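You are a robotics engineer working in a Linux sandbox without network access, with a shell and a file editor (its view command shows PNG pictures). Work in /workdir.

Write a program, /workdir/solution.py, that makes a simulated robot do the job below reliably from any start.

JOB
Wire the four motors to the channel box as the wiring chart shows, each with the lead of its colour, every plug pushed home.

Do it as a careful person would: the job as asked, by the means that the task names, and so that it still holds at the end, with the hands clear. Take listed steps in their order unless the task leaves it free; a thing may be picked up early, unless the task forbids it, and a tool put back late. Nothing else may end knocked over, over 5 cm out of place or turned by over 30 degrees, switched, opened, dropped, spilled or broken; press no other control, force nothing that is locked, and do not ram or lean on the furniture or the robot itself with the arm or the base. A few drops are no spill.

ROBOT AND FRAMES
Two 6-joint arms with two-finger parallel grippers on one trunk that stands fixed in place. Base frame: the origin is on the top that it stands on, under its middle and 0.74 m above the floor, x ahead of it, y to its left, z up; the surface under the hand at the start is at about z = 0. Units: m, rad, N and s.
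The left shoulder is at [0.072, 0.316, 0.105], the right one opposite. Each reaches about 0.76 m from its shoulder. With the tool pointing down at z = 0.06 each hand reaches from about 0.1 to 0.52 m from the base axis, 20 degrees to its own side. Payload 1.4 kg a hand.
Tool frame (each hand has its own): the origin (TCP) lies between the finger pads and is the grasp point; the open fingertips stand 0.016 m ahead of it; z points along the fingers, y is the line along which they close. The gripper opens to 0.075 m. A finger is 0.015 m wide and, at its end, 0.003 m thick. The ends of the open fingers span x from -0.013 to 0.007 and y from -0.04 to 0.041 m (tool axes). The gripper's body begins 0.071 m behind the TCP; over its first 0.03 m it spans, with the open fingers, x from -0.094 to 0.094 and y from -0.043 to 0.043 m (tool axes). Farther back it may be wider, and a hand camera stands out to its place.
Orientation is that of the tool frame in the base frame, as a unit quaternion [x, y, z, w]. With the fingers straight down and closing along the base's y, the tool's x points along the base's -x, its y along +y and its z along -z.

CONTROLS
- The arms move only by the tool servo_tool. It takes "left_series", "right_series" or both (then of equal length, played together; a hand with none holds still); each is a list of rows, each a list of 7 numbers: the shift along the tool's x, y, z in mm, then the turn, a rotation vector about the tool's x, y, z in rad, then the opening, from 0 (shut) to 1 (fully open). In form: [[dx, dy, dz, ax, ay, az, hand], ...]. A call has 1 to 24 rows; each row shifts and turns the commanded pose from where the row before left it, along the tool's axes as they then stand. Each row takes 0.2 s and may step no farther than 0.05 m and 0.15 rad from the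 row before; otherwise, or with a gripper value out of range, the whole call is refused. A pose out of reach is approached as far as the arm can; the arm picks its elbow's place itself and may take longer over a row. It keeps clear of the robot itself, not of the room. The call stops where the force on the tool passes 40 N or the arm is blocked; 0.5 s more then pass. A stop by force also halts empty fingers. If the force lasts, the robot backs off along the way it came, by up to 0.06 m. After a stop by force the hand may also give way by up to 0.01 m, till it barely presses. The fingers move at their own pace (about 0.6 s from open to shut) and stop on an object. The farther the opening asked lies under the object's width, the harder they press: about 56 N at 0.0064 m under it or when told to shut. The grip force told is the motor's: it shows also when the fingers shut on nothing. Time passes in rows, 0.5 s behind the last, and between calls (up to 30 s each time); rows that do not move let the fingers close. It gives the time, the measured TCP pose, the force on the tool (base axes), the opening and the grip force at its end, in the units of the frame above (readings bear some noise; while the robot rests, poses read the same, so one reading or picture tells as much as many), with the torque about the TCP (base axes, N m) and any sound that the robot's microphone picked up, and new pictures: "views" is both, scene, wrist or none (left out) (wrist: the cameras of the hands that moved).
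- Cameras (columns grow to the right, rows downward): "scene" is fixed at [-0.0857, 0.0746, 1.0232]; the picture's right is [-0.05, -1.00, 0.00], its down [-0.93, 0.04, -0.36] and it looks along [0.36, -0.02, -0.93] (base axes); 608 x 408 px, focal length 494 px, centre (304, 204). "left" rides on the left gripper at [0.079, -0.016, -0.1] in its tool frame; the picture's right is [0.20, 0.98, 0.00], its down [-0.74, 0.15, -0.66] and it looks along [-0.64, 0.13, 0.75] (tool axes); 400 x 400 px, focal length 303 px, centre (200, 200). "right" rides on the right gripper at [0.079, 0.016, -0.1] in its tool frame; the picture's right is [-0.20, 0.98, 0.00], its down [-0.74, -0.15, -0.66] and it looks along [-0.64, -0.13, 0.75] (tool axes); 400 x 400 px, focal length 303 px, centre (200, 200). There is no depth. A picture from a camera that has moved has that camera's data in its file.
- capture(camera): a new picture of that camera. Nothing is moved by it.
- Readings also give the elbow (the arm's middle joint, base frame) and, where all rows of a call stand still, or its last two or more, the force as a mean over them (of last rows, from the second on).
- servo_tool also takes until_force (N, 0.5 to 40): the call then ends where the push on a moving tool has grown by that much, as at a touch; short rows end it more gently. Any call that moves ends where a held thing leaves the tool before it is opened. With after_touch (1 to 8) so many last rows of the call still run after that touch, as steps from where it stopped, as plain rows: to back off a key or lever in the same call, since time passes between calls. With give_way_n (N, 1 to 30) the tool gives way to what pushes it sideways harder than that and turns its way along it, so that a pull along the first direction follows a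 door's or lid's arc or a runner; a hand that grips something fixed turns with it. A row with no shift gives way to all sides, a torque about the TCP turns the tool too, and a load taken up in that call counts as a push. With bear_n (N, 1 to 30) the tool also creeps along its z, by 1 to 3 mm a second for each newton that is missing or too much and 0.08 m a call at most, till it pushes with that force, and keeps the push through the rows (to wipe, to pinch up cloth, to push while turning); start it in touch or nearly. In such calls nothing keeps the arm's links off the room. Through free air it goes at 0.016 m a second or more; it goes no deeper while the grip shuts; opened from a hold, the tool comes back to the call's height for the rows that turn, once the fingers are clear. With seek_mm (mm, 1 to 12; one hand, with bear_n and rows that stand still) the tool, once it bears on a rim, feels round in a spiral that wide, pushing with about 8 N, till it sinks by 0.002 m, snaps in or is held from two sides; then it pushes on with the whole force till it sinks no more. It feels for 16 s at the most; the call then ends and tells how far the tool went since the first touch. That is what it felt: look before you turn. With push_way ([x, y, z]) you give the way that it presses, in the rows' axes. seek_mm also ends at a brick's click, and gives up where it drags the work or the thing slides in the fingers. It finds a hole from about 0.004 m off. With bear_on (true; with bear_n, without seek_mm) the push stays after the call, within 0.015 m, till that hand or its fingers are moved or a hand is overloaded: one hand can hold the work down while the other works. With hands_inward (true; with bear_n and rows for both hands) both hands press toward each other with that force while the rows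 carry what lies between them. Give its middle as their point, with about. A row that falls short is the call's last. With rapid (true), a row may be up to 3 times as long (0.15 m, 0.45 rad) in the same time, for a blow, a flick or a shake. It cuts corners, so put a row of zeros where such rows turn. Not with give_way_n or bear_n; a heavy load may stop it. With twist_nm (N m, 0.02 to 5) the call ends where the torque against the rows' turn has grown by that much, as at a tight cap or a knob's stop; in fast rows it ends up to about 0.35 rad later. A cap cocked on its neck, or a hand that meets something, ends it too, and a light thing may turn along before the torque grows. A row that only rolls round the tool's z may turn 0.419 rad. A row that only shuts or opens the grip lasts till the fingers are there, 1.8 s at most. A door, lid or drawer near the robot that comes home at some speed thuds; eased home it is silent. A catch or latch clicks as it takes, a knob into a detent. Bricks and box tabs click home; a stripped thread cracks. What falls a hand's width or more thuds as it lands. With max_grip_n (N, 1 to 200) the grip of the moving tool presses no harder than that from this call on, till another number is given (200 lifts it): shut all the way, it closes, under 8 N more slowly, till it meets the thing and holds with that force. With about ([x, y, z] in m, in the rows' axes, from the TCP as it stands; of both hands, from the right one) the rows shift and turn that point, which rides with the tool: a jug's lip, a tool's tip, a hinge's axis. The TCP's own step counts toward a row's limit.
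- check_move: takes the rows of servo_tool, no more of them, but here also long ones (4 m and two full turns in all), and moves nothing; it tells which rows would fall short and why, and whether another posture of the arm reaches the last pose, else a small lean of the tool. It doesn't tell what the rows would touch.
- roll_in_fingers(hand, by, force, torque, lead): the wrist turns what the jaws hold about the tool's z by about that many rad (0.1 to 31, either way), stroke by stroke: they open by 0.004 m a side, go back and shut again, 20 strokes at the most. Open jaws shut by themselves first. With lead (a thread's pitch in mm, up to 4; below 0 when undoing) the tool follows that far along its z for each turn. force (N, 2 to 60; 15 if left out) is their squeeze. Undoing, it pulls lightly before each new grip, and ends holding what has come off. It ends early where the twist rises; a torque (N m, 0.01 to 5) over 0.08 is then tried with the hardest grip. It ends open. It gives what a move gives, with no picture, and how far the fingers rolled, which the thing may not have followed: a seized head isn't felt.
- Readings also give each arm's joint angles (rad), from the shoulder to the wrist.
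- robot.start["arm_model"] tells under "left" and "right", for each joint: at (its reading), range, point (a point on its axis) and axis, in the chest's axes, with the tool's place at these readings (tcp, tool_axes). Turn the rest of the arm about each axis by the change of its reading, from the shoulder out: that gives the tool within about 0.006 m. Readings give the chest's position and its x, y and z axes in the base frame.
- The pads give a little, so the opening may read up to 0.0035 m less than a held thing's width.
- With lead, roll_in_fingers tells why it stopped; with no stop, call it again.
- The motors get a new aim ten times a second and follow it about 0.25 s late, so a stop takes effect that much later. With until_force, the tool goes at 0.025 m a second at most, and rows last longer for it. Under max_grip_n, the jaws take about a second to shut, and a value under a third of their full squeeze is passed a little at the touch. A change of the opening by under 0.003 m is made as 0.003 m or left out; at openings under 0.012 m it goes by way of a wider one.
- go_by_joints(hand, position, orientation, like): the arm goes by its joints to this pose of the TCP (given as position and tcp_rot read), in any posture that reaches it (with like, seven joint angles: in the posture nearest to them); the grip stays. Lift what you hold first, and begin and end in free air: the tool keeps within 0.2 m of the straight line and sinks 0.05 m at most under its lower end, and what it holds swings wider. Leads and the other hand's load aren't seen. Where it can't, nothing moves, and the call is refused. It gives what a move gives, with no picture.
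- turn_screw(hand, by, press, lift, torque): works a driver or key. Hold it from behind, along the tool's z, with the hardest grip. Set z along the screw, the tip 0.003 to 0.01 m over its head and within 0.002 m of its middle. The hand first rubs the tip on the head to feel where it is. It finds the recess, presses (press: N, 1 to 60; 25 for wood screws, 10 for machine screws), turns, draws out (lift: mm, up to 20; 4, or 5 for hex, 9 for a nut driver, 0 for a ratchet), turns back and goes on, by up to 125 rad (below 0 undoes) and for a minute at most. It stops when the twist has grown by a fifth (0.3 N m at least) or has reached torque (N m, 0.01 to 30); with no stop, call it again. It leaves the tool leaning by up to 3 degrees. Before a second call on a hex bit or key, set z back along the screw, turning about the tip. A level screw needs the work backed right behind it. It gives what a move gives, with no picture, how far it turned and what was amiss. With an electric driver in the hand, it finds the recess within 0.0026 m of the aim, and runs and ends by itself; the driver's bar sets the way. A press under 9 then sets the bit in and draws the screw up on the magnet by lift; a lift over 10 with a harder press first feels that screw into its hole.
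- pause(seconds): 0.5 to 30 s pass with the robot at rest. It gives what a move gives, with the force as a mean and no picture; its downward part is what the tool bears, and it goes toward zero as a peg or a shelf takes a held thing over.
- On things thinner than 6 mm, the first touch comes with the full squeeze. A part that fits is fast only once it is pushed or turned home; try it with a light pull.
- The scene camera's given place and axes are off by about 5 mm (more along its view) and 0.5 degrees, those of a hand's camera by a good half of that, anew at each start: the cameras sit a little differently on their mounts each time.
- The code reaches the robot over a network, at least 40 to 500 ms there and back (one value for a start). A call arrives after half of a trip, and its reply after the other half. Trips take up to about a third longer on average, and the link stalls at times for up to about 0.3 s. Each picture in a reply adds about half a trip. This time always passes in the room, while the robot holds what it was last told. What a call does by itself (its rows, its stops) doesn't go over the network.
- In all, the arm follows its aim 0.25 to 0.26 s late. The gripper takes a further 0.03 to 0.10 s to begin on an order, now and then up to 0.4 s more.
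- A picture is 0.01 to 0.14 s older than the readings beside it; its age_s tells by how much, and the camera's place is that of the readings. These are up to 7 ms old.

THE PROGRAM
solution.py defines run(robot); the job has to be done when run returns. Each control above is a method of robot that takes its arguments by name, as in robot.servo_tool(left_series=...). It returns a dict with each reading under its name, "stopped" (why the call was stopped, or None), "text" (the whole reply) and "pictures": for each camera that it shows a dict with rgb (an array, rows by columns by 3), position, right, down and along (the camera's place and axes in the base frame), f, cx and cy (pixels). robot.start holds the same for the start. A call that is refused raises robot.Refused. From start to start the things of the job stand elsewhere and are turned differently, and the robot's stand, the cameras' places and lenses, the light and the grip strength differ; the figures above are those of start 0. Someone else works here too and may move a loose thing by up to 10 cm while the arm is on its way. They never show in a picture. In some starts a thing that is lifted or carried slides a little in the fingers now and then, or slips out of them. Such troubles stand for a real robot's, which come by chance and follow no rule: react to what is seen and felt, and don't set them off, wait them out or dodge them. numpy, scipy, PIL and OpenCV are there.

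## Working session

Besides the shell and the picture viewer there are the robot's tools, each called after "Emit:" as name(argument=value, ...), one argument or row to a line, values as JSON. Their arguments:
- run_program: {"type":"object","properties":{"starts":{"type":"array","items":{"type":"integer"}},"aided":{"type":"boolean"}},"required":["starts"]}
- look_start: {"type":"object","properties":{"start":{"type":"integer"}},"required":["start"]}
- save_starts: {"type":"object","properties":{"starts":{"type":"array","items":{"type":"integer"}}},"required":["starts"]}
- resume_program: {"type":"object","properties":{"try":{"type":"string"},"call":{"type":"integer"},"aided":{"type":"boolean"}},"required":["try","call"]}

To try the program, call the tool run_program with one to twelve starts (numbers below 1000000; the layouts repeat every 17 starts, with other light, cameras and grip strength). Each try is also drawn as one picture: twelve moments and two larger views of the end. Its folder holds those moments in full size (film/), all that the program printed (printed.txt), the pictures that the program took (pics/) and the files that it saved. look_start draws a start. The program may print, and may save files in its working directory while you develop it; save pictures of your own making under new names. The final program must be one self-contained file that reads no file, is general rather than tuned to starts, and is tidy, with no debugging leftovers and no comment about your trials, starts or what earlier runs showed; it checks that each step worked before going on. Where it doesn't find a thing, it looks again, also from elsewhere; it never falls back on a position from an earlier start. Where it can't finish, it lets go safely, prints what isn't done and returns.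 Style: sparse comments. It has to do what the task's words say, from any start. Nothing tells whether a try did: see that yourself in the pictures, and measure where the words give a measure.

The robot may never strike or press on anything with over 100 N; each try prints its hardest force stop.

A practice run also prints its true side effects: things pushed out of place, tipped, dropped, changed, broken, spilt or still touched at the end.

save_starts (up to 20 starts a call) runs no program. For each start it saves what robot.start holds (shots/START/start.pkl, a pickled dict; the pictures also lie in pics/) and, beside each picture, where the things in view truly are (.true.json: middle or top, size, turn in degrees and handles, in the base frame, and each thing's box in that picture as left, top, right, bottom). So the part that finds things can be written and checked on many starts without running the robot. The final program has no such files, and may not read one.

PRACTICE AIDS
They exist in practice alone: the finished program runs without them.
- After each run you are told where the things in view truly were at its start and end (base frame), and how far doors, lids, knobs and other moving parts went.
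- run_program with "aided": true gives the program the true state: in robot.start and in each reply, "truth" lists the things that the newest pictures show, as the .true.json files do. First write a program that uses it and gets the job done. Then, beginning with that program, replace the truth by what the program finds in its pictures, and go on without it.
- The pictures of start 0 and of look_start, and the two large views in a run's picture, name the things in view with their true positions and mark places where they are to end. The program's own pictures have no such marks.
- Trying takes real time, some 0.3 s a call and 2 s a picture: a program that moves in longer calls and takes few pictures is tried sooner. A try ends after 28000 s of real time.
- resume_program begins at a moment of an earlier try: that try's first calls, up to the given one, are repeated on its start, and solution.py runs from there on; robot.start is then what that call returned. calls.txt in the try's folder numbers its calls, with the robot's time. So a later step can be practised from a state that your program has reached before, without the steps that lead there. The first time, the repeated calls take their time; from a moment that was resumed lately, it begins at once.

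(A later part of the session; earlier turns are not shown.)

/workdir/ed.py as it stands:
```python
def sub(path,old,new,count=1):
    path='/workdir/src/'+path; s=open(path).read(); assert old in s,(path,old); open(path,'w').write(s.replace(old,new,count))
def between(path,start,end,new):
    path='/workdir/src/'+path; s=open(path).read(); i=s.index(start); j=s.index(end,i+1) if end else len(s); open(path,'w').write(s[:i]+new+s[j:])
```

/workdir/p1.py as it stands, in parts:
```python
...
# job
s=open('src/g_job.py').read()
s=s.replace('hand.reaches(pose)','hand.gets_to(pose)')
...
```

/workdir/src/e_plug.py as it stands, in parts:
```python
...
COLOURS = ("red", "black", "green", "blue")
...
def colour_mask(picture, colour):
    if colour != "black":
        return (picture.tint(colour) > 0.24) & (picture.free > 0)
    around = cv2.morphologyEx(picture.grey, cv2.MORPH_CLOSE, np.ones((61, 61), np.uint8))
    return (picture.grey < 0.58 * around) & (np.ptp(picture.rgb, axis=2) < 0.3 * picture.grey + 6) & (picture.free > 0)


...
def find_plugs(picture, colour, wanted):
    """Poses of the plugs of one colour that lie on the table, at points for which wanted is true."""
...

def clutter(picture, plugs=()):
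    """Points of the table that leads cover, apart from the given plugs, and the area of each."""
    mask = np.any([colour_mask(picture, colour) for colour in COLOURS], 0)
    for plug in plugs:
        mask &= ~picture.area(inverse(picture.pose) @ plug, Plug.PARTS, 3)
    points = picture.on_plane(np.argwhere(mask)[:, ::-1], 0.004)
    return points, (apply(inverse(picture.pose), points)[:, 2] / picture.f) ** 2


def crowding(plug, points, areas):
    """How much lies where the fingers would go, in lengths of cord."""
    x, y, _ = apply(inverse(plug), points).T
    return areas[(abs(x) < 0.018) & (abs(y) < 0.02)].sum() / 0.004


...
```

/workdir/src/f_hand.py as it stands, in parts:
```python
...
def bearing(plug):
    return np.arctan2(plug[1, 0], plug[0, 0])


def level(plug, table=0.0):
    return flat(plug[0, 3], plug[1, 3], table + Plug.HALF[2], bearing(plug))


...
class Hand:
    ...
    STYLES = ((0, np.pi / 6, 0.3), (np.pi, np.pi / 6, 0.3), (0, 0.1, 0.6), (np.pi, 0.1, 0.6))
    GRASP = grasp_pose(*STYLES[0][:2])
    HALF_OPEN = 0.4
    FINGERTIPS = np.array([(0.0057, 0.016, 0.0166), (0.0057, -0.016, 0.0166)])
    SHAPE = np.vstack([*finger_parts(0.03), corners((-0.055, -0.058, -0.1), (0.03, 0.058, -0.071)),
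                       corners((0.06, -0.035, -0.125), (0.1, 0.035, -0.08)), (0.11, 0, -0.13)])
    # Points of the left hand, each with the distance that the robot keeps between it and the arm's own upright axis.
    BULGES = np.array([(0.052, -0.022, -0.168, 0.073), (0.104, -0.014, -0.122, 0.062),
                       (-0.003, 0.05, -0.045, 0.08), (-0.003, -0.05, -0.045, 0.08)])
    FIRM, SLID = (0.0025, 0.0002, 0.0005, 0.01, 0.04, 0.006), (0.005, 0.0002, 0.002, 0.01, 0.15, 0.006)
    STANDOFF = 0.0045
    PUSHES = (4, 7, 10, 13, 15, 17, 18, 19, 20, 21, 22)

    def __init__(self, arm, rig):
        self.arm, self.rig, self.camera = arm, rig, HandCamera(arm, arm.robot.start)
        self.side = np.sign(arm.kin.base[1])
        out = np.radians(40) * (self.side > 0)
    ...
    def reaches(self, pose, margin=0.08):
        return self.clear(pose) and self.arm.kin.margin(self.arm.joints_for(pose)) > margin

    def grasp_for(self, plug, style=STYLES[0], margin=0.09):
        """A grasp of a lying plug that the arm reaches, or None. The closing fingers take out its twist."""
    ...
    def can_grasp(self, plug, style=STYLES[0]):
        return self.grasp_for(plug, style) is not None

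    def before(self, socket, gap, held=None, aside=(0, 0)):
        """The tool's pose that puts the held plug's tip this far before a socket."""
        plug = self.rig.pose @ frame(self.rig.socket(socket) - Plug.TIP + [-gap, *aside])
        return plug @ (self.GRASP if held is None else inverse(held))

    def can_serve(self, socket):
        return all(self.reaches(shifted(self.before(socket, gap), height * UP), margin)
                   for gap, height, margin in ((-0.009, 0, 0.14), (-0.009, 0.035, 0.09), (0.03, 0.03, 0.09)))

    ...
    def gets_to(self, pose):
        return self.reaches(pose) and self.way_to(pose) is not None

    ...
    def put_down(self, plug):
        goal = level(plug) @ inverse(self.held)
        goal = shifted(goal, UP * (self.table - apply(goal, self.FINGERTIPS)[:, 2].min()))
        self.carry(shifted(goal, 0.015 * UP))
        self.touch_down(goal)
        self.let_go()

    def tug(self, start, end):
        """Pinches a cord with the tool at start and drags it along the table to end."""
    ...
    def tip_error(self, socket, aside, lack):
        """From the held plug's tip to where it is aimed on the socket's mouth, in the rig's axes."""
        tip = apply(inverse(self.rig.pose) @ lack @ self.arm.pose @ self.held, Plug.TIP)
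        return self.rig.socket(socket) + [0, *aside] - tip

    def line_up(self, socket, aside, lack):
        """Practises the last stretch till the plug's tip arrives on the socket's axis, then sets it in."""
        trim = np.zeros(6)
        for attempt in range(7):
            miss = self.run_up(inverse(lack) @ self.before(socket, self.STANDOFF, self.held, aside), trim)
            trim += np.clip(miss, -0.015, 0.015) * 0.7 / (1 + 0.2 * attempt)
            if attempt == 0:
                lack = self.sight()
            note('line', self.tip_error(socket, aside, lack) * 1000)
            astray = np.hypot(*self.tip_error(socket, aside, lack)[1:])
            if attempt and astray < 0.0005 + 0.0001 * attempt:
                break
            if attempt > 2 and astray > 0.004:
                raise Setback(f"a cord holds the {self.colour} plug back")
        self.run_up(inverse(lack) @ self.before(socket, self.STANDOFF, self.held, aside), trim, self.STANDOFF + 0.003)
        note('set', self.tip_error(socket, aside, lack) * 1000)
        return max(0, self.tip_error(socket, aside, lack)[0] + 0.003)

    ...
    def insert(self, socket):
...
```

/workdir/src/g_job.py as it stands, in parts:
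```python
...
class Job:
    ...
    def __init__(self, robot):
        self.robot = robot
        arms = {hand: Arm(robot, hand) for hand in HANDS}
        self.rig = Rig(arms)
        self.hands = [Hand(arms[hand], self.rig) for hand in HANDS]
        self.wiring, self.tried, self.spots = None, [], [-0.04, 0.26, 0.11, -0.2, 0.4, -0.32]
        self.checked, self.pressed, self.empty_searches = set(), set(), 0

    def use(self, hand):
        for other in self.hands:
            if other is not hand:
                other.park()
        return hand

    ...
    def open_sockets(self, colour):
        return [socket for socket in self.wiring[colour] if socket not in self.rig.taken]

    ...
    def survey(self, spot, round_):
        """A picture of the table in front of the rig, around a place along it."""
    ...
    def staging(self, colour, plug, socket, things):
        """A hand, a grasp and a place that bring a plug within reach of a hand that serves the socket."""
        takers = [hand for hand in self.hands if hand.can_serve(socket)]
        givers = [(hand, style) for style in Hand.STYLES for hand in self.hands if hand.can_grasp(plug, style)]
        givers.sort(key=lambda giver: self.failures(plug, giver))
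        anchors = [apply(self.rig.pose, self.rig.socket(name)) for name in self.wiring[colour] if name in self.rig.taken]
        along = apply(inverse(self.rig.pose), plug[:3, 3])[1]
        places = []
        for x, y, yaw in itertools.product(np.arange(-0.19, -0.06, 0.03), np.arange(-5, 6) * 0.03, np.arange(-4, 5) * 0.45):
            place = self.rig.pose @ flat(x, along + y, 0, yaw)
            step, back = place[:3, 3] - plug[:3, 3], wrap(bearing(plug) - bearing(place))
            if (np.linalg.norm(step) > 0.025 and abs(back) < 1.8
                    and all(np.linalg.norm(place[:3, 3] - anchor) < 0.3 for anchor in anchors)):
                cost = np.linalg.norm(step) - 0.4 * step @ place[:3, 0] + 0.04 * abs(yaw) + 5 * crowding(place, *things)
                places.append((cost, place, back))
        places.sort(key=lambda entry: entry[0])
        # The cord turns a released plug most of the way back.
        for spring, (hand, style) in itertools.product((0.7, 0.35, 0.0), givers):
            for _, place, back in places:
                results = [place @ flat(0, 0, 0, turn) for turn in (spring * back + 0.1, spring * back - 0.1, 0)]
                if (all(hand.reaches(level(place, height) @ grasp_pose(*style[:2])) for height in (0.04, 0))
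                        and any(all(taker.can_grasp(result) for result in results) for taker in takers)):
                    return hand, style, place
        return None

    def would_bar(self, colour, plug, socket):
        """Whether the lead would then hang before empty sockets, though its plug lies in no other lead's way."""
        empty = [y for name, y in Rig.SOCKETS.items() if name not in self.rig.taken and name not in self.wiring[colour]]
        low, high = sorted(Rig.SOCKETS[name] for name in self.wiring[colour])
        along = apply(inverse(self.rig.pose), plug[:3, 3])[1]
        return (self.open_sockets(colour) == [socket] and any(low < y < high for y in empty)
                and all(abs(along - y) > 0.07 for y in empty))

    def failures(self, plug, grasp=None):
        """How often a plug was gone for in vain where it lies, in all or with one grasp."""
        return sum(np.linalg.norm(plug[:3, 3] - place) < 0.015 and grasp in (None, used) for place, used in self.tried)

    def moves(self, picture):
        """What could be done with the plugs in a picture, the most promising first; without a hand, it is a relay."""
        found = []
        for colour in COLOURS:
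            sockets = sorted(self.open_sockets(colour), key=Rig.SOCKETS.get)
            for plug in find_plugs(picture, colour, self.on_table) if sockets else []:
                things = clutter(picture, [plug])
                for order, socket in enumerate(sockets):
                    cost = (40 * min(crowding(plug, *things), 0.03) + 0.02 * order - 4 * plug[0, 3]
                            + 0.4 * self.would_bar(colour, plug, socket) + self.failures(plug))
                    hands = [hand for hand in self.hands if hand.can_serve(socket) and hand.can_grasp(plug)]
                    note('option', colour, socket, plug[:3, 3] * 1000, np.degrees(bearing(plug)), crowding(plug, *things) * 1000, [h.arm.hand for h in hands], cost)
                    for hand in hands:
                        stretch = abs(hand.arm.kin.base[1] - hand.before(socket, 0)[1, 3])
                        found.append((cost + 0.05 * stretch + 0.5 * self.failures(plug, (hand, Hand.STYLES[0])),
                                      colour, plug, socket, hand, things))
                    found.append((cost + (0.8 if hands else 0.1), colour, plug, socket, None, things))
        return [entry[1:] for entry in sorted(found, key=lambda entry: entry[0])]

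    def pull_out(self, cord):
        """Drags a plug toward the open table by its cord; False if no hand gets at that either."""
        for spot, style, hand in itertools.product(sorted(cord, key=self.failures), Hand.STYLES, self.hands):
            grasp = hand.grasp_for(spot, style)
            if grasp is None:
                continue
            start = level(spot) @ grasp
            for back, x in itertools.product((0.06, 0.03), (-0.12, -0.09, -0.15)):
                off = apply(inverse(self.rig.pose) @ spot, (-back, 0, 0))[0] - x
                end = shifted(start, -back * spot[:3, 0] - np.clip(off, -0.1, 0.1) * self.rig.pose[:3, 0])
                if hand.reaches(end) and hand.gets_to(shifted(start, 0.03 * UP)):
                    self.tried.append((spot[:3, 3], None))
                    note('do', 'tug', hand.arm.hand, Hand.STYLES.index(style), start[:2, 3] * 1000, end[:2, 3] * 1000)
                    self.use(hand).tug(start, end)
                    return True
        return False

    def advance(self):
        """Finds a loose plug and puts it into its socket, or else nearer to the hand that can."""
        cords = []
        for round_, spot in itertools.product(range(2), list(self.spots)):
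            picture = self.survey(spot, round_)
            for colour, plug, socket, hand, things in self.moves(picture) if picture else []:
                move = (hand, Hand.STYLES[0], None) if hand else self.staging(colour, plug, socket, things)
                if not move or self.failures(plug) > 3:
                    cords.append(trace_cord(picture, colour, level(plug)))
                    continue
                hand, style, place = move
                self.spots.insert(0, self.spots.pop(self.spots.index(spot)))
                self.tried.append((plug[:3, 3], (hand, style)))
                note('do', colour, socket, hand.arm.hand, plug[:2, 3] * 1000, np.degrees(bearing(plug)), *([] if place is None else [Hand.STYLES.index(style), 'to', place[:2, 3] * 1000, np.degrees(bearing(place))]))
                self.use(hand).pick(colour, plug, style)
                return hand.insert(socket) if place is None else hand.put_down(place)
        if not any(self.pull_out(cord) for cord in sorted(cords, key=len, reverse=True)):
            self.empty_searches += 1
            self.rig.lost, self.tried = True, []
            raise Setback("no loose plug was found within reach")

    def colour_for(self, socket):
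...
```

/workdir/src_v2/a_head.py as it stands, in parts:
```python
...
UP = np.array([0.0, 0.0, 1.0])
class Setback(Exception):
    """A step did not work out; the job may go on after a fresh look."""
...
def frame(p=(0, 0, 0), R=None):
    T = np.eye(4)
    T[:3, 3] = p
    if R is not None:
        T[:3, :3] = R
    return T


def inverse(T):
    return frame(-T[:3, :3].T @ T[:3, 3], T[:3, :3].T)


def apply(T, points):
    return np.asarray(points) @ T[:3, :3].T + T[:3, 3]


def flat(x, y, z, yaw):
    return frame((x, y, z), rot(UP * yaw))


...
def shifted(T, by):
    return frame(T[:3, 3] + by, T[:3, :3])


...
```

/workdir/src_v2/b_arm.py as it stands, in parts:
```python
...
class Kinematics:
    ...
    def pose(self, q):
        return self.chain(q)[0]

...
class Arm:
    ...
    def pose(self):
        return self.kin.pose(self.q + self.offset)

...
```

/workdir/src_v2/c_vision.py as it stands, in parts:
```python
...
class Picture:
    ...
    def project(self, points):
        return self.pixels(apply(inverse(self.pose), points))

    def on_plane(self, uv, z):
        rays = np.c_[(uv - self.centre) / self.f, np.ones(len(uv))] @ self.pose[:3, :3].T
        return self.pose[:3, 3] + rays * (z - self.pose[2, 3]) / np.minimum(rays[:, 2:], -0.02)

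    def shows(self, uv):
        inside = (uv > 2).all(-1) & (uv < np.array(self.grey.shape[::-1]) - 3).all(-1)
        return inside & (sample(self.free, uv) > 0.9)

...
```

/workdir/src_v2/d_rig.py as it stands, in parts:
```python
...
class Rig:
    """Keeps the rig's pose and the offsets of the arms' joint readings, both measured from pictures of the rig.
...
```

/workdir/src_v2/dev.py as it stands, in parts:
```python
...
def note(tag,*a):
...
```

```bash
cd /workdir; rm -rf src_v3; cp -r src src_v3; cat ed.py; python - <<'E'
from ed import *
g='src/g_job.py'
sub(g,"""        self.checked, self.pressed, self.empty_searches = set(), set(), 0
""","""        self.checked, self.pressed, self.empty_searches = set(), set(), 0
        self.buried, self.drawn = {}, []
""")
between(g,"    def would_bar(","    def failures(",'''    def along(self, pose):
        return apply(inverse(self.rig.pose), pose[:3, 3])[1]

    def span(self, colour):
        return sorted(Rig.SOCKETS[name] for name in self.wiring[colour])

    def inner_lead(self, colour):
        """The lead whose sockets both lie between this one's, or None."""
        low, high = self.span(colour)
        return next((other for other in COLOURS if all(low < y < high for y in self.span(other))), None)

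    def is_buried(self, colour, plug):
        """Whether a loose lead lies where the loop of the lead that it is to span comes to lie."""
        inner = self.inner_lead(colour)
        if inner is None or len(self.open_sockets(colour)) < 2 or self.drawn.count(colour) > 1:
            return False
        low, high = self.span(inner)
        return low - 0.045 < self.along(plug) < high + 0.045

    def tangle_risk(self, colour, plug, socket, mates):
        """Rates a move by how it would lay the cord: over its own other end, or before empty sockets."""
        low, high = self.span(colour)
        if len(self.open_sockets(colour)) == 1:
            empty = [y for name, y in Rig.SOCKETS.items() if name not in self.rig.taken and name != socket]
            return 0.4 * (any(low < y < high for y in empty) and all(abs(self.along(plug) - y) > 0.07 for y in empty))
        to_right = Rig.SOCKETS[socket] == low
        crossed = any((apply(inverse(plug), mate[:3, 3])[1] > 0) != to_right for mate in mates)
        slack = (np.mean([self.along(end) for end in (plug, *mates)]) > (low + high) / 2) != to_right
        return 1.5 * crossed + 0.5 * slack

''')
between(g,"    def moves(","    def advance(",'''    def moves(self, picture):
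        """What could be done with the plugs in a picture, the most promising first; without a hand, it is a relay."""
        found = []
        for colour in COLOURS:
            plugs = find_plugs(picture, colour, self.on_table) if self.open_sockets(colour) else []
            if plugs and self.is_buried(colour, max(plugs, key=lambda plug: plug[0, 3])):
                self.buried[colour] = plugs
                continue
            for plug, socket in itertools.product(plugs, self.open_sockets(colour)):
                things = clutter(picture, [plug])
                cost = (40 * min(crowding(plug, *things), 0.03) - 4 * max(end[0, 3] for end in plugs) + self.failures(plug)
                        + self.tangle_risk(colour, plug, socket, [end for end in plugs if end is not plug]))
                hands = [hand for hand in self.hands if hand.can_serve(socket) and hand.can_grasp(plug)]
                note('option', colour, socket, plug[:3, 3] * 1000, np.degrees(bearing(plug)), crowding(plug, *things) * 1000, [h.arm.hand for h in hands], cost)
                for hand in hands:
                    stretch = abs(hand.arm.kin.base[1] - hand.before(socket, 0)[1, 3])
                    found.append((cost + 0.05 * stretch + 0.5 * self.failures(plug, (hand, Hand.STYLES[0])),
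                                  colour, plug, socket, hand, things))
                found.append((cost + (0.8 if hands else 0.1), colour, plug, socket, None, things))
        return [entry[1:] for entry in sorted(found, key=lambda entry: entry[0])]

    def drag(self, spot, shifts):
        """Drags a cord from a spot on it by the first of the shifts that a hand can make; False if there is none."""
        for shift, style, hand in itertools.product(shifts, sorted(Hand.STYLES, key=lambda style: style[1]), self.hands):
            grasp = hand.grasp_for(spot, style)
            if grasp is None:
                continue
            start = level(spot) @ grasp
            if hand.reaches(shifted(start, shift)) and hand.gets_to(shifted(start, 0.03 * UP)):
                self.tried.append((spot[:3, 3], None))
                note('do', 'tug', hand.arm.hand, Hand.STYLES.index(style), start[:2, 3] * 1000, shift * 1000)
                self.use(hand).tug(start, shifted(start, shift))
                return True
        return False

    def pull_out(self, cord):
        """Drags a plug toward the open table by its cord; False if no hand gets at that either."""
        for spot in sorted(cord, key=self.failures):
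            offs = [(back, apply(inverse(self.rig.pose) @ spot, (-back, 0, 0))[0] - x)
                    for back in (0.06, 0.03) for x in (-0.12, -0.09, -0.15)]
            if self.drag(spot, [-back * spot[:3, 0] - np.clip(off, -0.1, 0.1) * self.rig.pose[:3, 0] for back, off in offs]):
                return True
        return False

    def draw_out(self, colour):
        """Drags a lead by its bend from under the finished inner lead, so that it can be laid over that one."""
        plugs = self.buried.pop(colour)
        self.drawn.append(colour)
        ends = frame(np.mean([plug[:3, 3] for plug in plugs], 0), level(plugs[0])[:3, :3])
        pictures = (self.survey(self.along(ends @ frame((-0.16, 0, 0))), round_) for round_ in range(2))
        bend = next(filter(lambda bend: bend is not None, (find_bend(picture, colour, ends) for picture in pictures if picture)), None)
        if bend is None:
            raise Setback(f"the bend of the {colour} lead does not lie free")
        low, high = self.span(self.inner_lead(colour))
        way = (low - 0.07 if self.along(bend) < self.along(ends) else high + 0.07) - self.along(ends)
        off = -0.12 - apply(inverse(self.rig.pose), bend[:3, 3])[0]
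        self.spots.insert(0, self.along(ends) + way)
        if not self.drag(bend, [self.rig.pose[:3, :2] @ (off * share, way * share) for share in (1, 0.85, 0.7)]):
            raise Setback(f"the bend of the {colour} lead is out of reach")

''')
sub(g,'''        cords = []
        for round_, spot in itertools.product(range(2), list(self.spots)):
''','''        for colour in self.buried:
            if not self.open_sockets(self.inner_lead(colour)):
                return self.draw_out(colour)
        cords = []
        for round_, spot in itertools.product(range(2), list(self.spots)):
''')
sub(g,'''                return hand.insert(socket) if place is None else hand.put_down(place)
''','''                return hand.insert(socket) if place is None else hand.put_down(place)
            if any(not self.open_sockets(self.inner_lead(colour)) for colour in self.buried):
                return
        for colour in self.buried:
            return self.draw_out(colour)
''')
sub(g,"        along = apply(inverse(self.rig.pose), plug[:3, 3])[1]\n        places","        places")
sub(g,"flat(x, along + y, 0, yaw)","flat(x, self.along(plug) + y, 0, yaw)")
e='src/e_plug.py'
sub(e,"def clutter(",'''def find_bend(picture, colour, ends):
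    """The pose of the cord at the far bend of a doubled lead whose plugs lie at ends; None unless it lies free."""
    def seen(colour):
        return apply(inverse(ends), picture.on_plane(np.argwhere(colour_mask(picture, colour))[:, ::-1], 0.003))

    points = seen(colour)
    points = points[(abs(points[:, 0] + 0.17) < 0.07) & (abs(points[:, 1]) < 0.08)]
    if len(points) < 100:
        return None
    apex = np.median(points[points[:, 0] < np.percentile(points[:, 0], 1) + 0.005], 0)
    others = np.vstack([seen(other) for other in COLOURS if other != colour])
    around = picture.project(apply(ends, apex + [(-0.015, 0, 0), (0, 0.02, 0), (0, -0.02, 0)]))
    note('bend', apex * 1000, picture.shows(around), (np.linalg.norm(others - apex, axis=1) < 0.02).sum())
    if not picture.shows(around).all() or (np.linalg.norm(others - apex, axis=1) < 0.02).sum() > 15:
        return None
    return ends @ flat(*apex, -np.pi / 2)


def clutter(''')
f='src/f_hand.py'
sub(f,"""        trim = np.zeros(6)
        for attempt in range(7):""","""        trim, errors = np.zeros(6), []
        for attempt in range(7):""")
sub(f,"""            astray = np.hypot(*self.tip_error(socket, aside, lack)[1:])
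            if attempt and astray < 0.0005 + 0.0001 * attempt:
                break
            if attempt > 2 and astray > 0.004:
""","""            errors.append(self.tip_error(socket, aside, lack)[1:])
            if attempt and np.linalg.norm(errors[-1]) < 0.0005 + 0.0001 * attempt:
                break
            if attempt > 3 and np.linalg.norm(np.mean(errors[-3:], 0)) > 0.004:
""")
E
sh mk.sh; grep -A3 -E "^--- 35[45] |^--- 39[34] " runs/028_start56/replies.txt | cut -c1-260; grep -E "^LAG (35[3-5]|39[2-4]) " runs/028_start56/replies.txt
```

```text
def sub(path,old,new,count=1):
    path='/workdir/src/'+path; s=open(path).read(); assert old in s,(path,old); open(path,'w').write(s.replace(old,new,count))
def between(path,start,end,new):
    path='/workdir/src/'+path; s=open(path).read(); i=s.index(start); j=s.index(end,i+1) if end else len(s); open(path,'w').write(s[:i]+new+s[j:])
--- 354 servo_tool {'left_series': 1, 'views': 'wrist'}
clock: 741.5
left_position: [0.1468, 0.3958, 0.0398]
left_tcp_rot: [-0.633, 0.725, 0.156, 0.222]
--
--- 355 servo_tool {'left_series': 7}
clock: 743.9
left_position: [0.1456, 0.3946, 0.0264]
left_tcp_rot: [-0.632, 0.727, 0.156, 0.217]
--
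--- 393 servo_tool {'left_series': 1, 'views': 'wrist'}
clock: 822.4
left_position: [0.1466, 0.3934, 0.0374]
left_tcp_rot: [-0.637, 0.723, 0.156, 0.218]
--
--- 394 servo_tool {'left_series': 7}
clock: 824.8
left_position: [0.1466, 0.3926, 0.0251]
left_tcp_rot: [-0.634, 0.727, 0.156, 0.213]
LAG 353 left q [-0.61, -0.96, 2.71, 0.97, 1.92, 0.75] lag [13.0, -9.0, 17.0, 2.0, 12.0, -2.0]
LAG 354 left q [-0.61, -0.96, 2.71, 0.97, 1.92, 0.75] lag [14.0, -9.0, 16.0, 2.0, 12.0, -1.0]
LAG 355 left q [-0.6, -0.96, 2.76, 0.93, 1.93, 0.75] lag [0.0, 0.0, 0.0, 0.0, 0.0, 0.0]
LAG 392 left q [-0.59, -0.96, 2.72, 0.97, 1.93, 0.78] lag [-1.0, 2.0, 13.0, -15.0, 23.0, -6.0]
LAG 393 left q [-0.58, -0.96, 2.72, 0.97, 1.93, 0.78] lag [-4.0, 2.0, 13.0, -15.0, 20.0, -9.0]
LAG 394 left q [-0.58, -0.95, 2.76, 0.93, 1.93, 0.78] lag [0.0, 0.0, 0.0, 0.0, 0.0, 0.0]Traceback (most recent call last):
  File "<stdin>", line 3, in <module>
  File "/workdir/ed.py", line 2, in sub
    path='/workdir/src/'+path; s=open(path).read(); assert old in s,(path,old); open(path,'w').write(s.replace(old,new,count))
                                 ~~~~^^^^^^
FileNotFoundError: [Errno 2] No such file or directory: '/workdir/src/src/g_job.py'
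```

```bash
cd /workdir; d=$(ls -td /tmp/bash_jobs.$UID/*/ | sed -n 2p); ls $d; grep -A14 -E "^--- 355 " runs/028_start56/replies.txt | cut -c1-300 | grep -v -E "^(left|right)_"; grep -E "^35[0-5] " runs/028_start56/out.txt | cut -c1-250
```

```text
F.pkl
G.pkl
P.pkl
V.pkl
an1.py
an2.py
an3.py
ba.py
ba2.py
ba3.py
ba4.py
c1.py
ds.py
e10.py
e11.py
e12.py
e13.py
e14.py
e2.py
e3.py
e4.py
e5.py
e6.py
e7.py
e8.py
e9.py
ed.py
exparm.py
expbase.py
fing.py
fmt.py
fv.py
kin.py
lg.sh
mk.sh
mont.py
off.py
p1.py
p2.py
p3.py
pics
reach.py
runs
shots
show.py
solution.py
src
src_v1
src_v2
src_v3
start0
t1.py
t10.py
t11.py
t12.py
t13.py
t14.py
t15.py
t16.py
t17.py
t2.py
t3.py
t4.py
t5.py
t6.py
t7.py
t8.py
t9.py
v
views.pkl
vis.py
--- 355 servo_tool {'left_series': 7}
clock: 743.9
left hand out of reach, approached as far as the arm can: row 5 (row 5: the arm would meet the robot's body; short by 0.003 m and 0.0 rad)
350 732 rig #150 share 0.94 seen 31 bloom 0.32 x [ 1.1 -1.2 -0.2] [-0.2 -0.4 -0.4]
350 732 plugfit #151 share 0.41 seen 56 bloom 0.13 x [ 2.3 -1.4 -0.1] [11.1 -0.9 -1.6] black [84.6 384.1 5.7]
350 732 plugfit #152 share 0.45 seen 58 bloom 0.16 x [-1.3  0.8 -0.1] [-0.2  4.3  4.2] black [76.5 392.3 5.7]
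350 732 plugfit #153 share 1.00 seen 61 bloom 0.16 x [-0.3 -0.6 -0.3] [ 0.9 -1.6 -2.9] green [239.8 367.8 5.5]
350 732 option green FAN [239.8 367.8 5.5] 72.24 0 ['left'] -0.5592
350 732 plugfit #154 share 1.00 seen 54 bloom 0.15 x [2.5 0.2 0.5] [10.5 -2.4 -1.5] blue [141.7 403.3 6.3]
350 732 option blue LEFT [141.7 403.3 6.3] 89.41 0 ['left'] -0.5669
350 732 do blue LEFT left [141.7 403.3] 89.41
352 738 plugfit #155 share 1.00 seen 85 bloom -0.02 x [1.7 2.4 1.4] [ 1.7 -0.7 -0.6] blue [139.3 405.0 7.2]
354 742 aim #156 share 1.00 seen 85 bloom 0.13 x [-1.  -0.1 -0.2] [ 1.6 -0.8 -0.1] blue False [139.4 404.1 7.7]
355 744 STOP ["left hand out of reach, approached as far as the arm can: row 5 (row 5: the arm would meet the robot's body; short by 0.003 m and 0.0 rad)"]
355 744 SETBACK the arm was stopped
```

```bash
cd /workdir; cat > edit1.py <<'E'
from ed import *
g='g_job.py'
sub(g,"""        self.checked, self.pressed, self.empty_searches = set(), set(), 0
""","""        self.checked, self.pressed, self.empty_searches = set(), set(), 0
        self.buried, self.drawn = {}, []
""")
between(g,"    def would_bar(","    def failures(",'''    def along(self, pose):
        return apply(inverse(self.rig.pose), pose[:3, 3])[1]

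    def span(self, colour):
        return sorted(Rig.SOCKETS[name] for name in self.wiring[colour])

    def inner_lead(self, colour):
        """The lead whose sockets both lie between this one's, or None."""
        low, high = self.span(colour)
        return next((other for other in COLOURS if all(low < y < high for y in self.span(other))), None)

    def is_buried(self, colour, plug):
        """Whether a loose lead lies where the loop of the lead that it is to span comes to lie."""
        inner = self.inner_lead(colour)
        if inner is None or len(self.open_sockets(colour)) < 2 or self.drawn.count(colour) > 1:
            return False
        low, high = self.span(inner)
        return low - 0.045 < self.along(plug) < high + 0.045

    def tangle_risk(self, colour, plug, socket, mates):
        """Rates a move by how it would lay the cord: over its own other end, or before empty sockets."""
        low, high = self.span(colour)
        if len(self.open_sockets(colour)) == 1:
            empty = [y for name, y in Rig.SOCKETS.items() if name not in self.rig.taken and name != socket]
            return 0.4 * (any(low < y < high for y in empty) and all(abs(self.along(plug) - y) > 0.07 for y in empty))
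        to_right = Rig.SOCKETS[socket] == low
        crossed = any((apply(inverse(plug), mate[:3, 3])[1] > 0) != to_right for mate in mates)
        slack = (np.mean([self.along(end) for end in (plug, *mates)]) > (low + high) / 2) != to_right
        return 1.5 * crossed + 0.5 * slack

''')
between(g,"    def moves(","    def advance(",'''    def moves(self, picture):
        """What could be done with the plugs in a picture, the most promising first; without a hand, it is a relay."""
        found = []
        for colour in COLOURS:
            plugs = find_plugs(picture, colour, self.on_table) if self.open_sockets(colour) else []
            if plugs and self.is_buried(colour, max(plugs, key=lambda plug: plug[0, 3])):
                self.buried[colour] = plugs
                continue
            for plug, socket in itertools.product(plugs, self.open_sockets(colour)):
                things = clutter(picture, [plug])
                cost = (40 * min(crowding(plug, *things), 0.03) - 4 * max(end[0, 3] for end in plugs) + self.failures(plug)
                        + self.tangle_risk(colour, plug, socket, [end for end in plugs if end is not plug]))
                hands = [hand for hand in self.hands if hand.can_serve(socket) and hand.can_grasp(plug)]
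                note('option', colour, socket, plug[:3, 3] * 1000, np.degrees(bearing(plug)), crowding(plug, *things) * 1000, [h.arm.hand for h in hands], cost)
                for hand in hands:
                    stretch = abs(hand.arm.kin.base[1] - hand.before(socket, 0)[1, 3])
                    found.append((cost + 0.05 * stretch + 0.5 * self.failures(plug, (hand, Hand.STYLES[0])),
                                  colour, plug, socket, hand, things))
                found.append((cost + (0.8 if hands else 0.1), colour, plug, socket, None, things))
        return [entry[1:] for entry in sorted(found, key=lambda entry: entry[0])]

    def drag(self, spot, shifts):
        """Drags a cord from a spot on it by the first of the shifts that a hand can make; False if there is none."""
        for shift, style, hand in itertools.product(shifts, sorted(Hand.STYLES, key=lambda style: style[1]), self.hands):
            grasp = hand.grasp_for(spot, style)
            if grasp is None:
                continue
            start = level(spot) @ grasp
            if hand.reaches(shifted(start, shift)) and hand.gets_to(shifted(start, 0.03 * UP)):
                self.tried.append((spot[:3, 3], None))
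                note('do', 'tug', hand.arm.hand, Hand.STYLES.index(style), start[:2, 3] * 1000, shift * 1000)
                self.use(hand).tug(start, shifted(start, shift))
                return True
        return False

    def pull_out(self, cord):
        """Drags a plug toward the open table by its cord; False if no hand gets at that either."""
        for spot in sorted(cord, key=self.failures):
            offs = [(back, apply(inverse(self.rig.pose) @ spot, (-back, 0, 0))[0] - x)
                    for back in (0.06, 0.03) for x in (-0.12, -0.09, -0.15)]
            if self.drag(spot, [-back * spot[:3, 0] - np.clip(off, -0.1, 0.1) * self.rig.pose[:3, 0] for back, off in offs]):
                return True
        return False

    def draw_out(self, colour):
        """Drags a lead by its bend from under the finished inner lead, so that it can be laid over that one."""
        plugs = self.buried.pop(colour)
        self.drawn.append(colour)
        ends = frame(np.mean([plug[:3, 3] for plug in plugs], 0), level(plugs[0])[:3, :3])
        pictures = (self.survey(self.along(ends @ frame((-0.16, 0, 0))), round_) for round_ in range(2))
        bend = next(filter(lambda bend: bend is not None, (find_bend(picture, colour, ends) for picture in pictures if picture)), None)
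        if bend is None:
            raise Setback(f"the bend of the {colour} lead does not lie free")
        low, high = self.span(self.inner_lead(colour))
        way = (low - 0.07 if self.along(bend) < self.along(ends) else high + 0.07) - self.along(ends)
        off = -0.12 - apply(inverse(self.rig.pose), bend[:3, 3])[0]
        self.spots.insert(0, self.along(ends) + way)
        if not self.drag(bend, [self.rig.pose[:3, :2] @ (off * share, way * share) for share in (1, 0.85, 0.7)]):
            raise Setback(f"the bend of the {colour} lead is out of reach")

''')
sub(g,'''        cords = []
        for round_, spot in itertools.product(range(2), list(self.spots)):
''','''        for colour in self.buried:
            if not self.open_sockets(self.inner_lead(colour)):
                return self.draw_out(colour)
        cords = []
        for round_, spot in itertools.product(range(2), list(self.spots)):
''')
sub(g,'''                return hand.insert(socket) if place is None else hand.put_down(place)
''','''                return hand.insert(socket) if place is None else hand.put_down(place)
            if any(not self.open_sockets(self.inner_lead(colour)) for colour in self.buried):
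                return
        for colour in self.buried:
            return self.draw_out(colour)
''')
sub(g,"        along = apply(inverse(self.rig.pose), plug[:3, 3])[1]\n        places","        places")
sub(g,"flat(x, along + y, 0, yaw)","flat(x, self.along(plug) + y, 0, yaw)")
e='e_plug.py'
sub(e,"def clutter(",'''def find_bend(picture, colour, ends):
    """The pose of the cord at the far bend of a doubled lead whose plugs lie at ends; None unless it lies free."""
    def seen(colour):
        return apply(inverse(ends), picture.on_plane(np.argwhere(colour_mask(picture, colour))[:, ::-1], 0.003))

    points = seen(colour)
    points = points[(abs(points[:, 0] + 0.17) < 0.07) & (abs(points[:, 1]) < 0.08)]
    if len(points) < 100:
        return None
    apex = np.median(points[points[:, 0] < np.percentile(points[:, 0], 1) + 0.005], 0)
    others = np.vstack([seen(other) for other in COLOURS if other != colour])
    around = picture.project(apply(ends, apex + [(-0.015, 0, 0), (0, 0.02, 0), (0, -0.02, 0)]))
    note('bend', apex * 1000, picture.shows(around), (np.linalg.norm(others - apex, axis=1) < 0.02).sum())
    if not picture.shows(around).all() or (np.linalg.norm(others - apex, axis=1) < 0.02).sum() > 15:
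        return None
    return ends @ flat(*apex, -np.pi / 2)


def clutter(''')
f='f_hand.py'
sub(f,"""        trim = np.zeros(6)
        for attempt in range(7):""","""        trim, errors = np.zeros(6), []
        for attempt in range(7):""")
sub(f,"""            astray = np.hypot(*self.tip_error(socket, aside, lack)[1:])
            if attempt and astray < 0.0005 + 0.0001 * attempt:
                break
            if attempt > 2 and astray > 0.004:
""","""            errors.append(self.tip_error(socket, aside, lack)[1:])
            if attempt and np.linalg.norm(errors[-1]) < 0.0005 + 0.0001 * attempt:
                break
            if attempt > 3 and np.linalg.norm(np.mean(errors[-3:], 0)) > 0.004:
""")
sub(f,"(-0.003, 0.05, -0.045, 0.08), (-0.003, -0.05, -0.045, 0.08)","(-0.003, 0.05, -0.045, 0.086), (-0.003, -0.05, -0.045, 0.086)")
E
python edit1.py && sh mk.sh && cat >> solution.py <<'E'
_adv=Job.advance
def _a(self):
    if not self.open_sockets('red') and not self.open_sockets('black'):
        self.empty_searches=3; return
    _adv(self)
Job.advance=_a
E
```

```text
(no output)
```

Emit:
run_program(
  starts=[44,45,38,56,46,49],
  aided=true,
)

```text
start 44: the program ran to its end; ended at 409 s after 216 calls; force stops 0; side effects: none; picture: runs/029_start44/film.png
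truly, at the start (base frame, m): blue lead middle [0.225, 0.346, 0.01]; blue plug middle [0.197, 0.452, 0.006], turned 27.0 degrees; blue plug middle [0.236, 0.457, 0.006], turned 15.0 degrees; red lead middle [0.273, 0.012, 0.01]; red plug middle [0.259, 0.12, 0.006], turned 19.0 degrees; red plug middle [0.299, 0.12, 0.006], turned 9.0 degrees; green lead middle [0.308, 0.296, 0.01]; green plug middle [0.296, 0.405, 0.006], turned 18.0 degrees; green plug middle [0.336, 0.403, 0.006], turned 5.0 degrees; black lead middle [0.269, -0.068, 0.01]; black plug middle [0.238, 0.038, 0.006], turned 29.0 degrees; black plug middle [0.278, 0.043, 0.006], turned 0.0 degrees; motor test rig middle [0.439, 0.174, 0.045], turned -91.0 degrees; teal club t-shirt middle [0.319, -0.381, 0.032], its own corners (two of the hem, then the upper outer ends) [[0.315, -0.302, 0.001], [0.323, -0.374, 0.001], [0.221, -0.43, 0.001], [0.396, -0.326, 0.001]], the middle of its top edge [0.297, -0.465, 0.005], 20% lying open; wiring chart middle [0.608, 0.184, 0.133], turned -87.0 degrees
truly, at the end (base frame, m): blue lead middle [0.225, 0.346, 0.01]; blue plug middle [0.197, 0.452, 0.006], turned 27.0 degrees; blue plug middle [0.236, 0.457, 0.006], turned 15.0 degrees; red lead middle [0.296, 0.086, 0.024]; red plug middle [0.382, -0.03, 0.028], turned -91.0 degrees; red plug middle [0.384, 0.195, 0.028], turned -90.0 degrees; green lead middle [0.308, 0.296, 0.01]; green plug middle [0.296, 0.405, 0.006], turned 18.0 degrees; green plug middle [0.336, 0.403, 0.006], turned 5.0 degrees; black lead middle [0.338, 0.139, 0.032]; black plug middle [0.382, 0.046, 0.028], turned -94.0 degrees; black plug middle [0.383, 0.115, 0.028], turned -97.0 degrees; teal club t-shirt middle [0.319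, -0.381, 0.032], its own corners (two of the hem, then the upper outer ends) [[0.315, -0.302, 0.001], [0.323, -0.374, 0.001], [0.221, -0.43, 0.001], [0.396, -0.326, 0.001]], the middle of its top edge [0.297, -0.465, 0.005], 20% lying open; motor test rig middle [0.44, 0.174, 0.045], turned -91.0 degrees; wiring chart middle [0.608, 0.184, 0.133], turned -87.0 degrees
Setback: the bend of the red lead does not lie free.
Not done: no plug is in FAN, LEFT, 1, 3.

start 45: the program ran to its end; ended at 337 s after 179 calls; force stops 0; side effects: none; picture: runs/029_start45/film.png
truly, at the start (base frame, m): blue lead middle [0.217, 0.351, 0.01]; blue plug middle [0.201, 0.46, 0.006], turned 20.0 degrees; blue plug middle [0.241, 0.46, 0.006], turned 8.0 degrees; red lead middle [0.286, -0.038, 0.01]; red plug middle [0.261, 0.069, 0.006], turned 25.0 degrees; red plug middle [0.3, 0.072, 0.006], turned 13.0 degrees; green lead middle [0.281, 0.36, 0.01]; green plug middle [0.284, 0.47, 0.006], turned 10.0 degrees; green plug middle [0.324, 0.463, 0.006], turned -2.0 degrees; black lead middle [0.207, -0.015, 0.01]; black plug middle [0.188, 0.093, 0.006], turned 22.0 degrees; black plug middle [0.228, 0.094, 0.006], turned 9.0 degrees; teal club t-shirt middle [0.319, -0.381, 0.032], its own corners (two of the hem, then the upper outer ends) [[0.315, -0.302, 0.001], [0.323, -0.374, 0.001], [0.221, -0.43, 0.001], [0.396, -0.326, 0.001]], the middle of its top edge [0.297, -0.465, 0.005], 20% lying open; motor test rig middle [0.434, 0.134, 0.045], turned -91.0 degrees
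truly, at the end (base frame, m): blue lead middle [0.217, 0.351, 0.01]; blue plug middle [0.241, 0.46, 0.006], turned 8.0 degrees; red lead middle [0.284, 0.045, 0.019]; red plug middle [0.379, 0.155, 0.028], turned 80.0 degrees; red plug middle [0.374, -0.07, 0.028], turned 99.0 degrees; green lead middle [0.281, 0.36, 0.01]; green plug middle [0.284, 0.47, 0.006], turned 10.0 degrees; green plug middle [0.324, 0.463, 0.006], turned -2.0 degrees; black lead middle [0.269, 0.045, 0.021]; black plug middle [0.377, 0.075, 0.028], turned 4.0 degrees; black plug middle [0.376, 0.005, 0.028], turned -39.0 degrees; teal club t-shirt middle [0.319, -0.381, 0.032], its own corners (two of the hem, then the upper outer ends) [[0.315, -0.302, 0.001], [0.323, -0.374, 0.001], [0.221, -0.43, 0.001], [0.396, -0.326, 0.001]], the middle of its top edge [0.297, -0.465, 0.005], 20% lying open; motor test rig middle [0.434, 0.134, 0.045], turned -91.0 degrees; wiring chart middle [0.595, 0.232, 0.133], turned -90.0 degrees
Not done: no plug is in FAN, LEFT, 1, 3.

start 38: the program ran to its end; ended at 1495 s after 725 calls; force stops 0; side effects: none; picture: runs/029_start38/film.png
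truly, at the start (base frame, m): blue lead middle [0.217, 0.401, 0.01]; blue plug middle [0.241, 0.51, 0.006], turned 8.0 degrees; red lead middle [0.32, 0.003, 0.006]; red plug middle [0.248, 0.086, 0.008], turned 34.0 degrees; red plug middle [0.279, 0.105, 0.006], turned -21.0 degrees; green lead middle [0.294, 0.376, 0.01]; green plug middle [0.283, 0.485, 0.006], turned 17.0 degrees; green plug middle [0.323, 0.483, 0.006], turned 5.0 degrees; black lead middle [0.285, 0.076, 0.005]; black plug middle [0.245, 0.179, 0.006], turned -76.0 degrees; black plug middle [0.284, 0.187, 0.006], turned -9.0 degrees; teal club t-shirt middle [0.319, -0.331, 0.032], its own corners (two of the hem, then the upper outer ends) [[0.315, -0.252, 0.001], [0.323, -0.324, 0.001], [0.221, -0.38, 0.001], [0.396, -0.276, 0.001]], the middle of its top edge [0.297, -0.415, 0.005], 20% lying open; motor test rig middle [0.445, 0.2, 0.045], turned -90.0 degrees; wiring chart middle [0.6, 0.2, 0.133], turned -90.0 degrees
truly, at the end (base frame, m): blue lead middle [0.286, 0.296, 0.019]; blue plug middle [0.391, 0.33, 0.028], turned 35.0 degrees; blue plug middle [0.391, 0.26, 0.028], turned 38.0 degrees; red lead middle [0.336, 0.115, 0.019]; red plug middle [0.39, -0.005, 0.028], turned 45.0 degrees; red plug middle [0.39, 0.219, 0.028], turned -67.0 degrees; green lead middle [0.298, 0.292, 0.018]; green plug middle [0.391, 0.405, 0.028], turned -16.0 degrees; green plug middle [0.391, 0.18, 0.028], turned 30.0 degrees; black lead middle [0.325, 0.122, 0.015]; black plug middle [0.389, 0.14, 0.027], turned -73.0 degrees; black plug middle [0.391, 0.07, 0.028], turned -90.0 degrees; teal club t-shirt middle [0.319, -0.331, 0.032], its own corners (two of the hem, then the upper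 outer ends) [[0.315, -0.252, 0.001], [0.323, -0.324, 0.001], [0.221, -0.38, 0.001], [0.396, -0.276, 0.001]], the middle of its top edge [0.297, -0.415, 0.005], 20% lying open; motor test rig middle [0.447, 0.2, 0.045], turned -90.0 degrees; wiring chart middle [0.6, 0.2, 0.133], turned -90.0 degrees
Setback: the black plug is not where it was.
Setback: the black plug is not where it was.
Setback: the black plug is not where it was.
Setback: the black plug is not where it was.
Setback: the black plug is not where it was.
Setback: the black plug is not where it was.
Setback: the black plug is not where it was.
Setback: the black plug is not where it was.
Setback: the black plug is not where it was.
Setback: the black plug is not where it was.
Setback: the black plug is not where it was.
Setback: the black plug is not where it was.
All eight plugs are home.

start 56: the program ran to its end; ended at 926 s after 403 calls; force stops 0; side effects: none; picture: runs/029_start56/film.png
truly, at the start (base frame, m): blue lead middle [0.159, 0.289, 0.01]; blue plug middle [0.148, 0.398, 0.006], turned 18.0 degrees; blue plug middle [0.188, 0.396, 0.006], turned 5.0 degrees; red lead middle [0.228, -0.039, 0.005]; red plug middle [0.209, 0.07, 0.006], turned 20.0 degrees; red plug middle [0.249, 0.07, 0.006], turned 9.0 degrees; green lead middle [0.283, 0.279, 0.01]; black lead middle [0.199, -0.123, 0.009]; black plug middle [0.136, -0.033, 0.006], turned 46.0 degrees; black plug middle [0.173, -0.016, 0.006], turned 50.0 degrees; motor test rig middle [0.388, 0.134, 0.045], turned -89.0 degrees; wiring chart middle [0.55, 0.142, 0.133], turned -90.0 degrees; teal club t-shirt middle [0.269, -0.431, 0.032], its own corners (two of the hem, then the upper outer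 ends) [[0.265, -0.352, 0.001], [0.273, -0.424, 0.001], [0.171, -0.48, 0.001], [0.346, -0.376, 0.001]], the middle of its top edge [0.247, -0.515, 0.005], 20% lying open
truly, at the end (base frame, m): blue lead middle [0.226, 0.215, 0.019]; blue plug middle [0.332, 0.262, 0.028], turned 63.0 degrees; blue plug middle [0.333, 0.192, 0.028], turned 40.0 degrees; red lead middle [0.244, 0.033, 0.014]; red plug middle [0.334, 0.152, 0.028], turned 97.0 degrees; red plug middle [0.339, -0.073, 0.028], turned 8.0 degrees; green lead middle [0.24, 0.223, 0.018]; green plug middle [0.33, 0.337, 0.028], turned 68.0 degrees; green plug middle [0.335, 0.112, 0.028], turned -8.0 degrees; black lead middle [0.274, -0.019, 0.028]; black plug middle [0.335, 0.072, 0.028], turned 74.0 degrees; black plug middle [0.337, 0.003, 0.028], turned 90.0 degrees; teal club t-shirt middle [0.269, -0.431, 0.032], its own corners (two of the hem, then the upper outer ends) [[0.265, -0.352, 0.001], [0.273, -0.424, 0.001], [0.171, -0.48, 0.001], [0.346, -0.376, 0.001]], the middle of its top edge [0.247, -0.515, 0.005], 20% lying open; motor test rig middle [0.39, 0.133, 0.045], turned -89.0 degrees; wiring chart middle [0.55, 0.142, 0.133], turned -90.0 degrees
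Setback: the black plug is not where it was.
Setback: the black plug is not where it was.
All eight plugs are home.

start 46: the program ran to its end; ended at 448 s after 216 calls; force stops 0; side effects: none; picture: runs/029_start46/film.png
truly, at the start (base frame, m): blue lead middle [0.215, 0.259, 0.01]; blue plug middle [0.2, 0.367, 0.006], turned 20.0 degrees; blue plug middle [0.24, 0.367, 0.006], turned 8.0 degrees; red lead middle [0.303, -0.124, 0.01]; red plug middle [0.254, -0.027, 0.006], turned 39.0 degrees; red plug middle [0.292, -0.014, 0.006], turned 27.0 degrees; green lead middle [0.292, 0.307, 0.01]; green plug middle [0.276, 0.415, 0.006], turned 20.0 degrees; green plug middle [0.316, 0.415, 0.006], turned 8.0 degrees; black lead middle [0.24, -0.028, 0.01]; black plug middle [0.243, 0.081, 0.006], turned 10.0 degrees; black plug middle [0.282, 0.074, 0.006], turned -3.0 degrees; teal club t-shirt middle [0.319, -0.431, 0.032], its own corners (two of the hem, then the upper outer ends) [[0.315, -0.352, 0.001], [0.323, -0.424, 0.001], [0.221, -0.48, 0.001], [0.396, -0.376, 0.001]], the middle of its top edge [0.297, -0.515, 0.005], 20% lying open; motor test rig middle [0.445, 0.1, 0.045], turned -90.0 degrees; wiring chart middle [0.605, 0.101, 0.133], turned -91.0 degrees
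truly, at the end (base frame, m): blue lead middle [0.215, 0.259, 0.01]; blue plug middle [0.2, 0.367, 0.006], turned 20.0 degrees; blue plug middle [0.24, 0.367, 0.006], turned 8.0 degrees; red lead middle [0.297, 0.006, 0.023]; red plug middle [0.39, 0.12, 0.028], turned -127.0 degrees; red plug middle [0.39, -0.105, 0.028], turned 56.0 degrees; green lead middle [0.292, 0.307, 0.01]; green plug middle [0.276, 0.415, 0.006], turned 20.0 degrees; green plug middle [0.316, 0.415, 0.006], turned 8.0 degrees; black lead middle [0.282, 0.002, 0.018]; black plug middle [0.39, 0.04, 0.028], turned 9.0 degrees; black plug middle [0.39, -0.03, 0.028], turned 75.0 degrees; teal club t-shirt middle [0.319, -0.431, 0.032], its own corners (two of the hem, then the upper outer ends) [[0.315, -0.352, 0.001], [0.323, -0.424, 0.001], [0.221, -0.48, 0.001], [0.396, -0.376, 0.001]], the middle of its top edge [0.297, -0.515, 0.005], 20% lying open; motor test rig middle [0.446, 0.1, 0.045], turned -90.0 degrees
Not done: no plug is in FAN, LEFT, 1, 3.

start 49: the program ran to its end; ended at 333 s after 169 calls; force stops 0; side effects: none; picture: runs/029_start49/film.png
truly, at the start (base frame, m): blue lead middle [0.167, 0.251, 0.01]; blue plug middle [0.191, 0.36, 0.006], turned 8.0 degrees; red lead middle [0.225, -0.089, 0.01]; red plug middle [0.209, 0.02, 0.006], turned 20.0 degrees; red plug middle [0.249, 0.02, 0.006], turned 8.0 degrees; green lead middle [0.26, 0.214, 0.01]; green plug middle [0.239, 0.321, 0.006], turned 23.0 degrees; green plug middle [0.279, 0.323, 0.006], turned 10.0 degrees; black lead middle [0.15, -0.103, 0.01]; black plug middle [0.139, 0.006, 0.006], turned 18.0 degrees; black plug middle [0.179, 0.004, 0.006], turned 5.0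 degrees; motor test rig middle [0.386, 0.064, 0.045], turned -89.0 degrees; teal club t-shirt middle [0.269, -0.481, 0.032], its own corners (two of the hem, then the upper outer ends) [[0.265, -0.402, 0.001], [0.273, -0.474, 0.001], [0.171, -0.53, 0.001], [0.346, -0.426, 0.001]], the middle of its top edge [0.247, -0.565, 0.005], 20% lying open; wiring chart middle [0.557, 0.027, 0.133], turned -92.0 degrees
truly, at the end (base frame, m): blue lead middle [0.167, 0.251, 0.01]; blue plug middle [0.152, 0.36, 0.006], turned 20.0 degrees; blue plug middle [0.191, 0.36, 0.006], turned 8.0 degrees; red lead middle [0.246, -0.033, 0.021]; red plug middle [0.334, 0.082, 0.028], turned -114.0 degrees; red plug middle [0.342, -0.143, 0.028], turned 51.0 degrees; green lead middle [0.26, 0.214, 0.01]; green plug middle [0.239, 0.321, 0.006], turned 23.0 degrees; green plug middle [0.279, 0.323, 0.006], turned 10.0 degrees; black lead middle [0.23, -0.033, 0.018]; black plug middle [0.337, 0.002, 0.028], turned 22.0 degrees; black plug middle [0.339, -0.068, 0.028], turned 37.0 degrees; teal club t-shirt middle [0.269, -0.481, 0.032], its own corners (two of the hem, then the upper outer ends) [[0.265, -0.402, 0.001], [0.273, -0.474, 0.001], [0.171, -0.53, 0.001], [0.346, -0.426, 0.001]], the middle of its top edge [0.247, -0.565, 0.005], 20% lying open; motor test rig middle [0.391, 0.064, 0.045], turned -88.0 degrees; wiring chart middle [0.557, 0.027, 0.133], turned -92.0 degrees
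Setback: the bend of the red lead is out of reach.
Not done: no plug is in FAN, LEFT, 1, 3.
```

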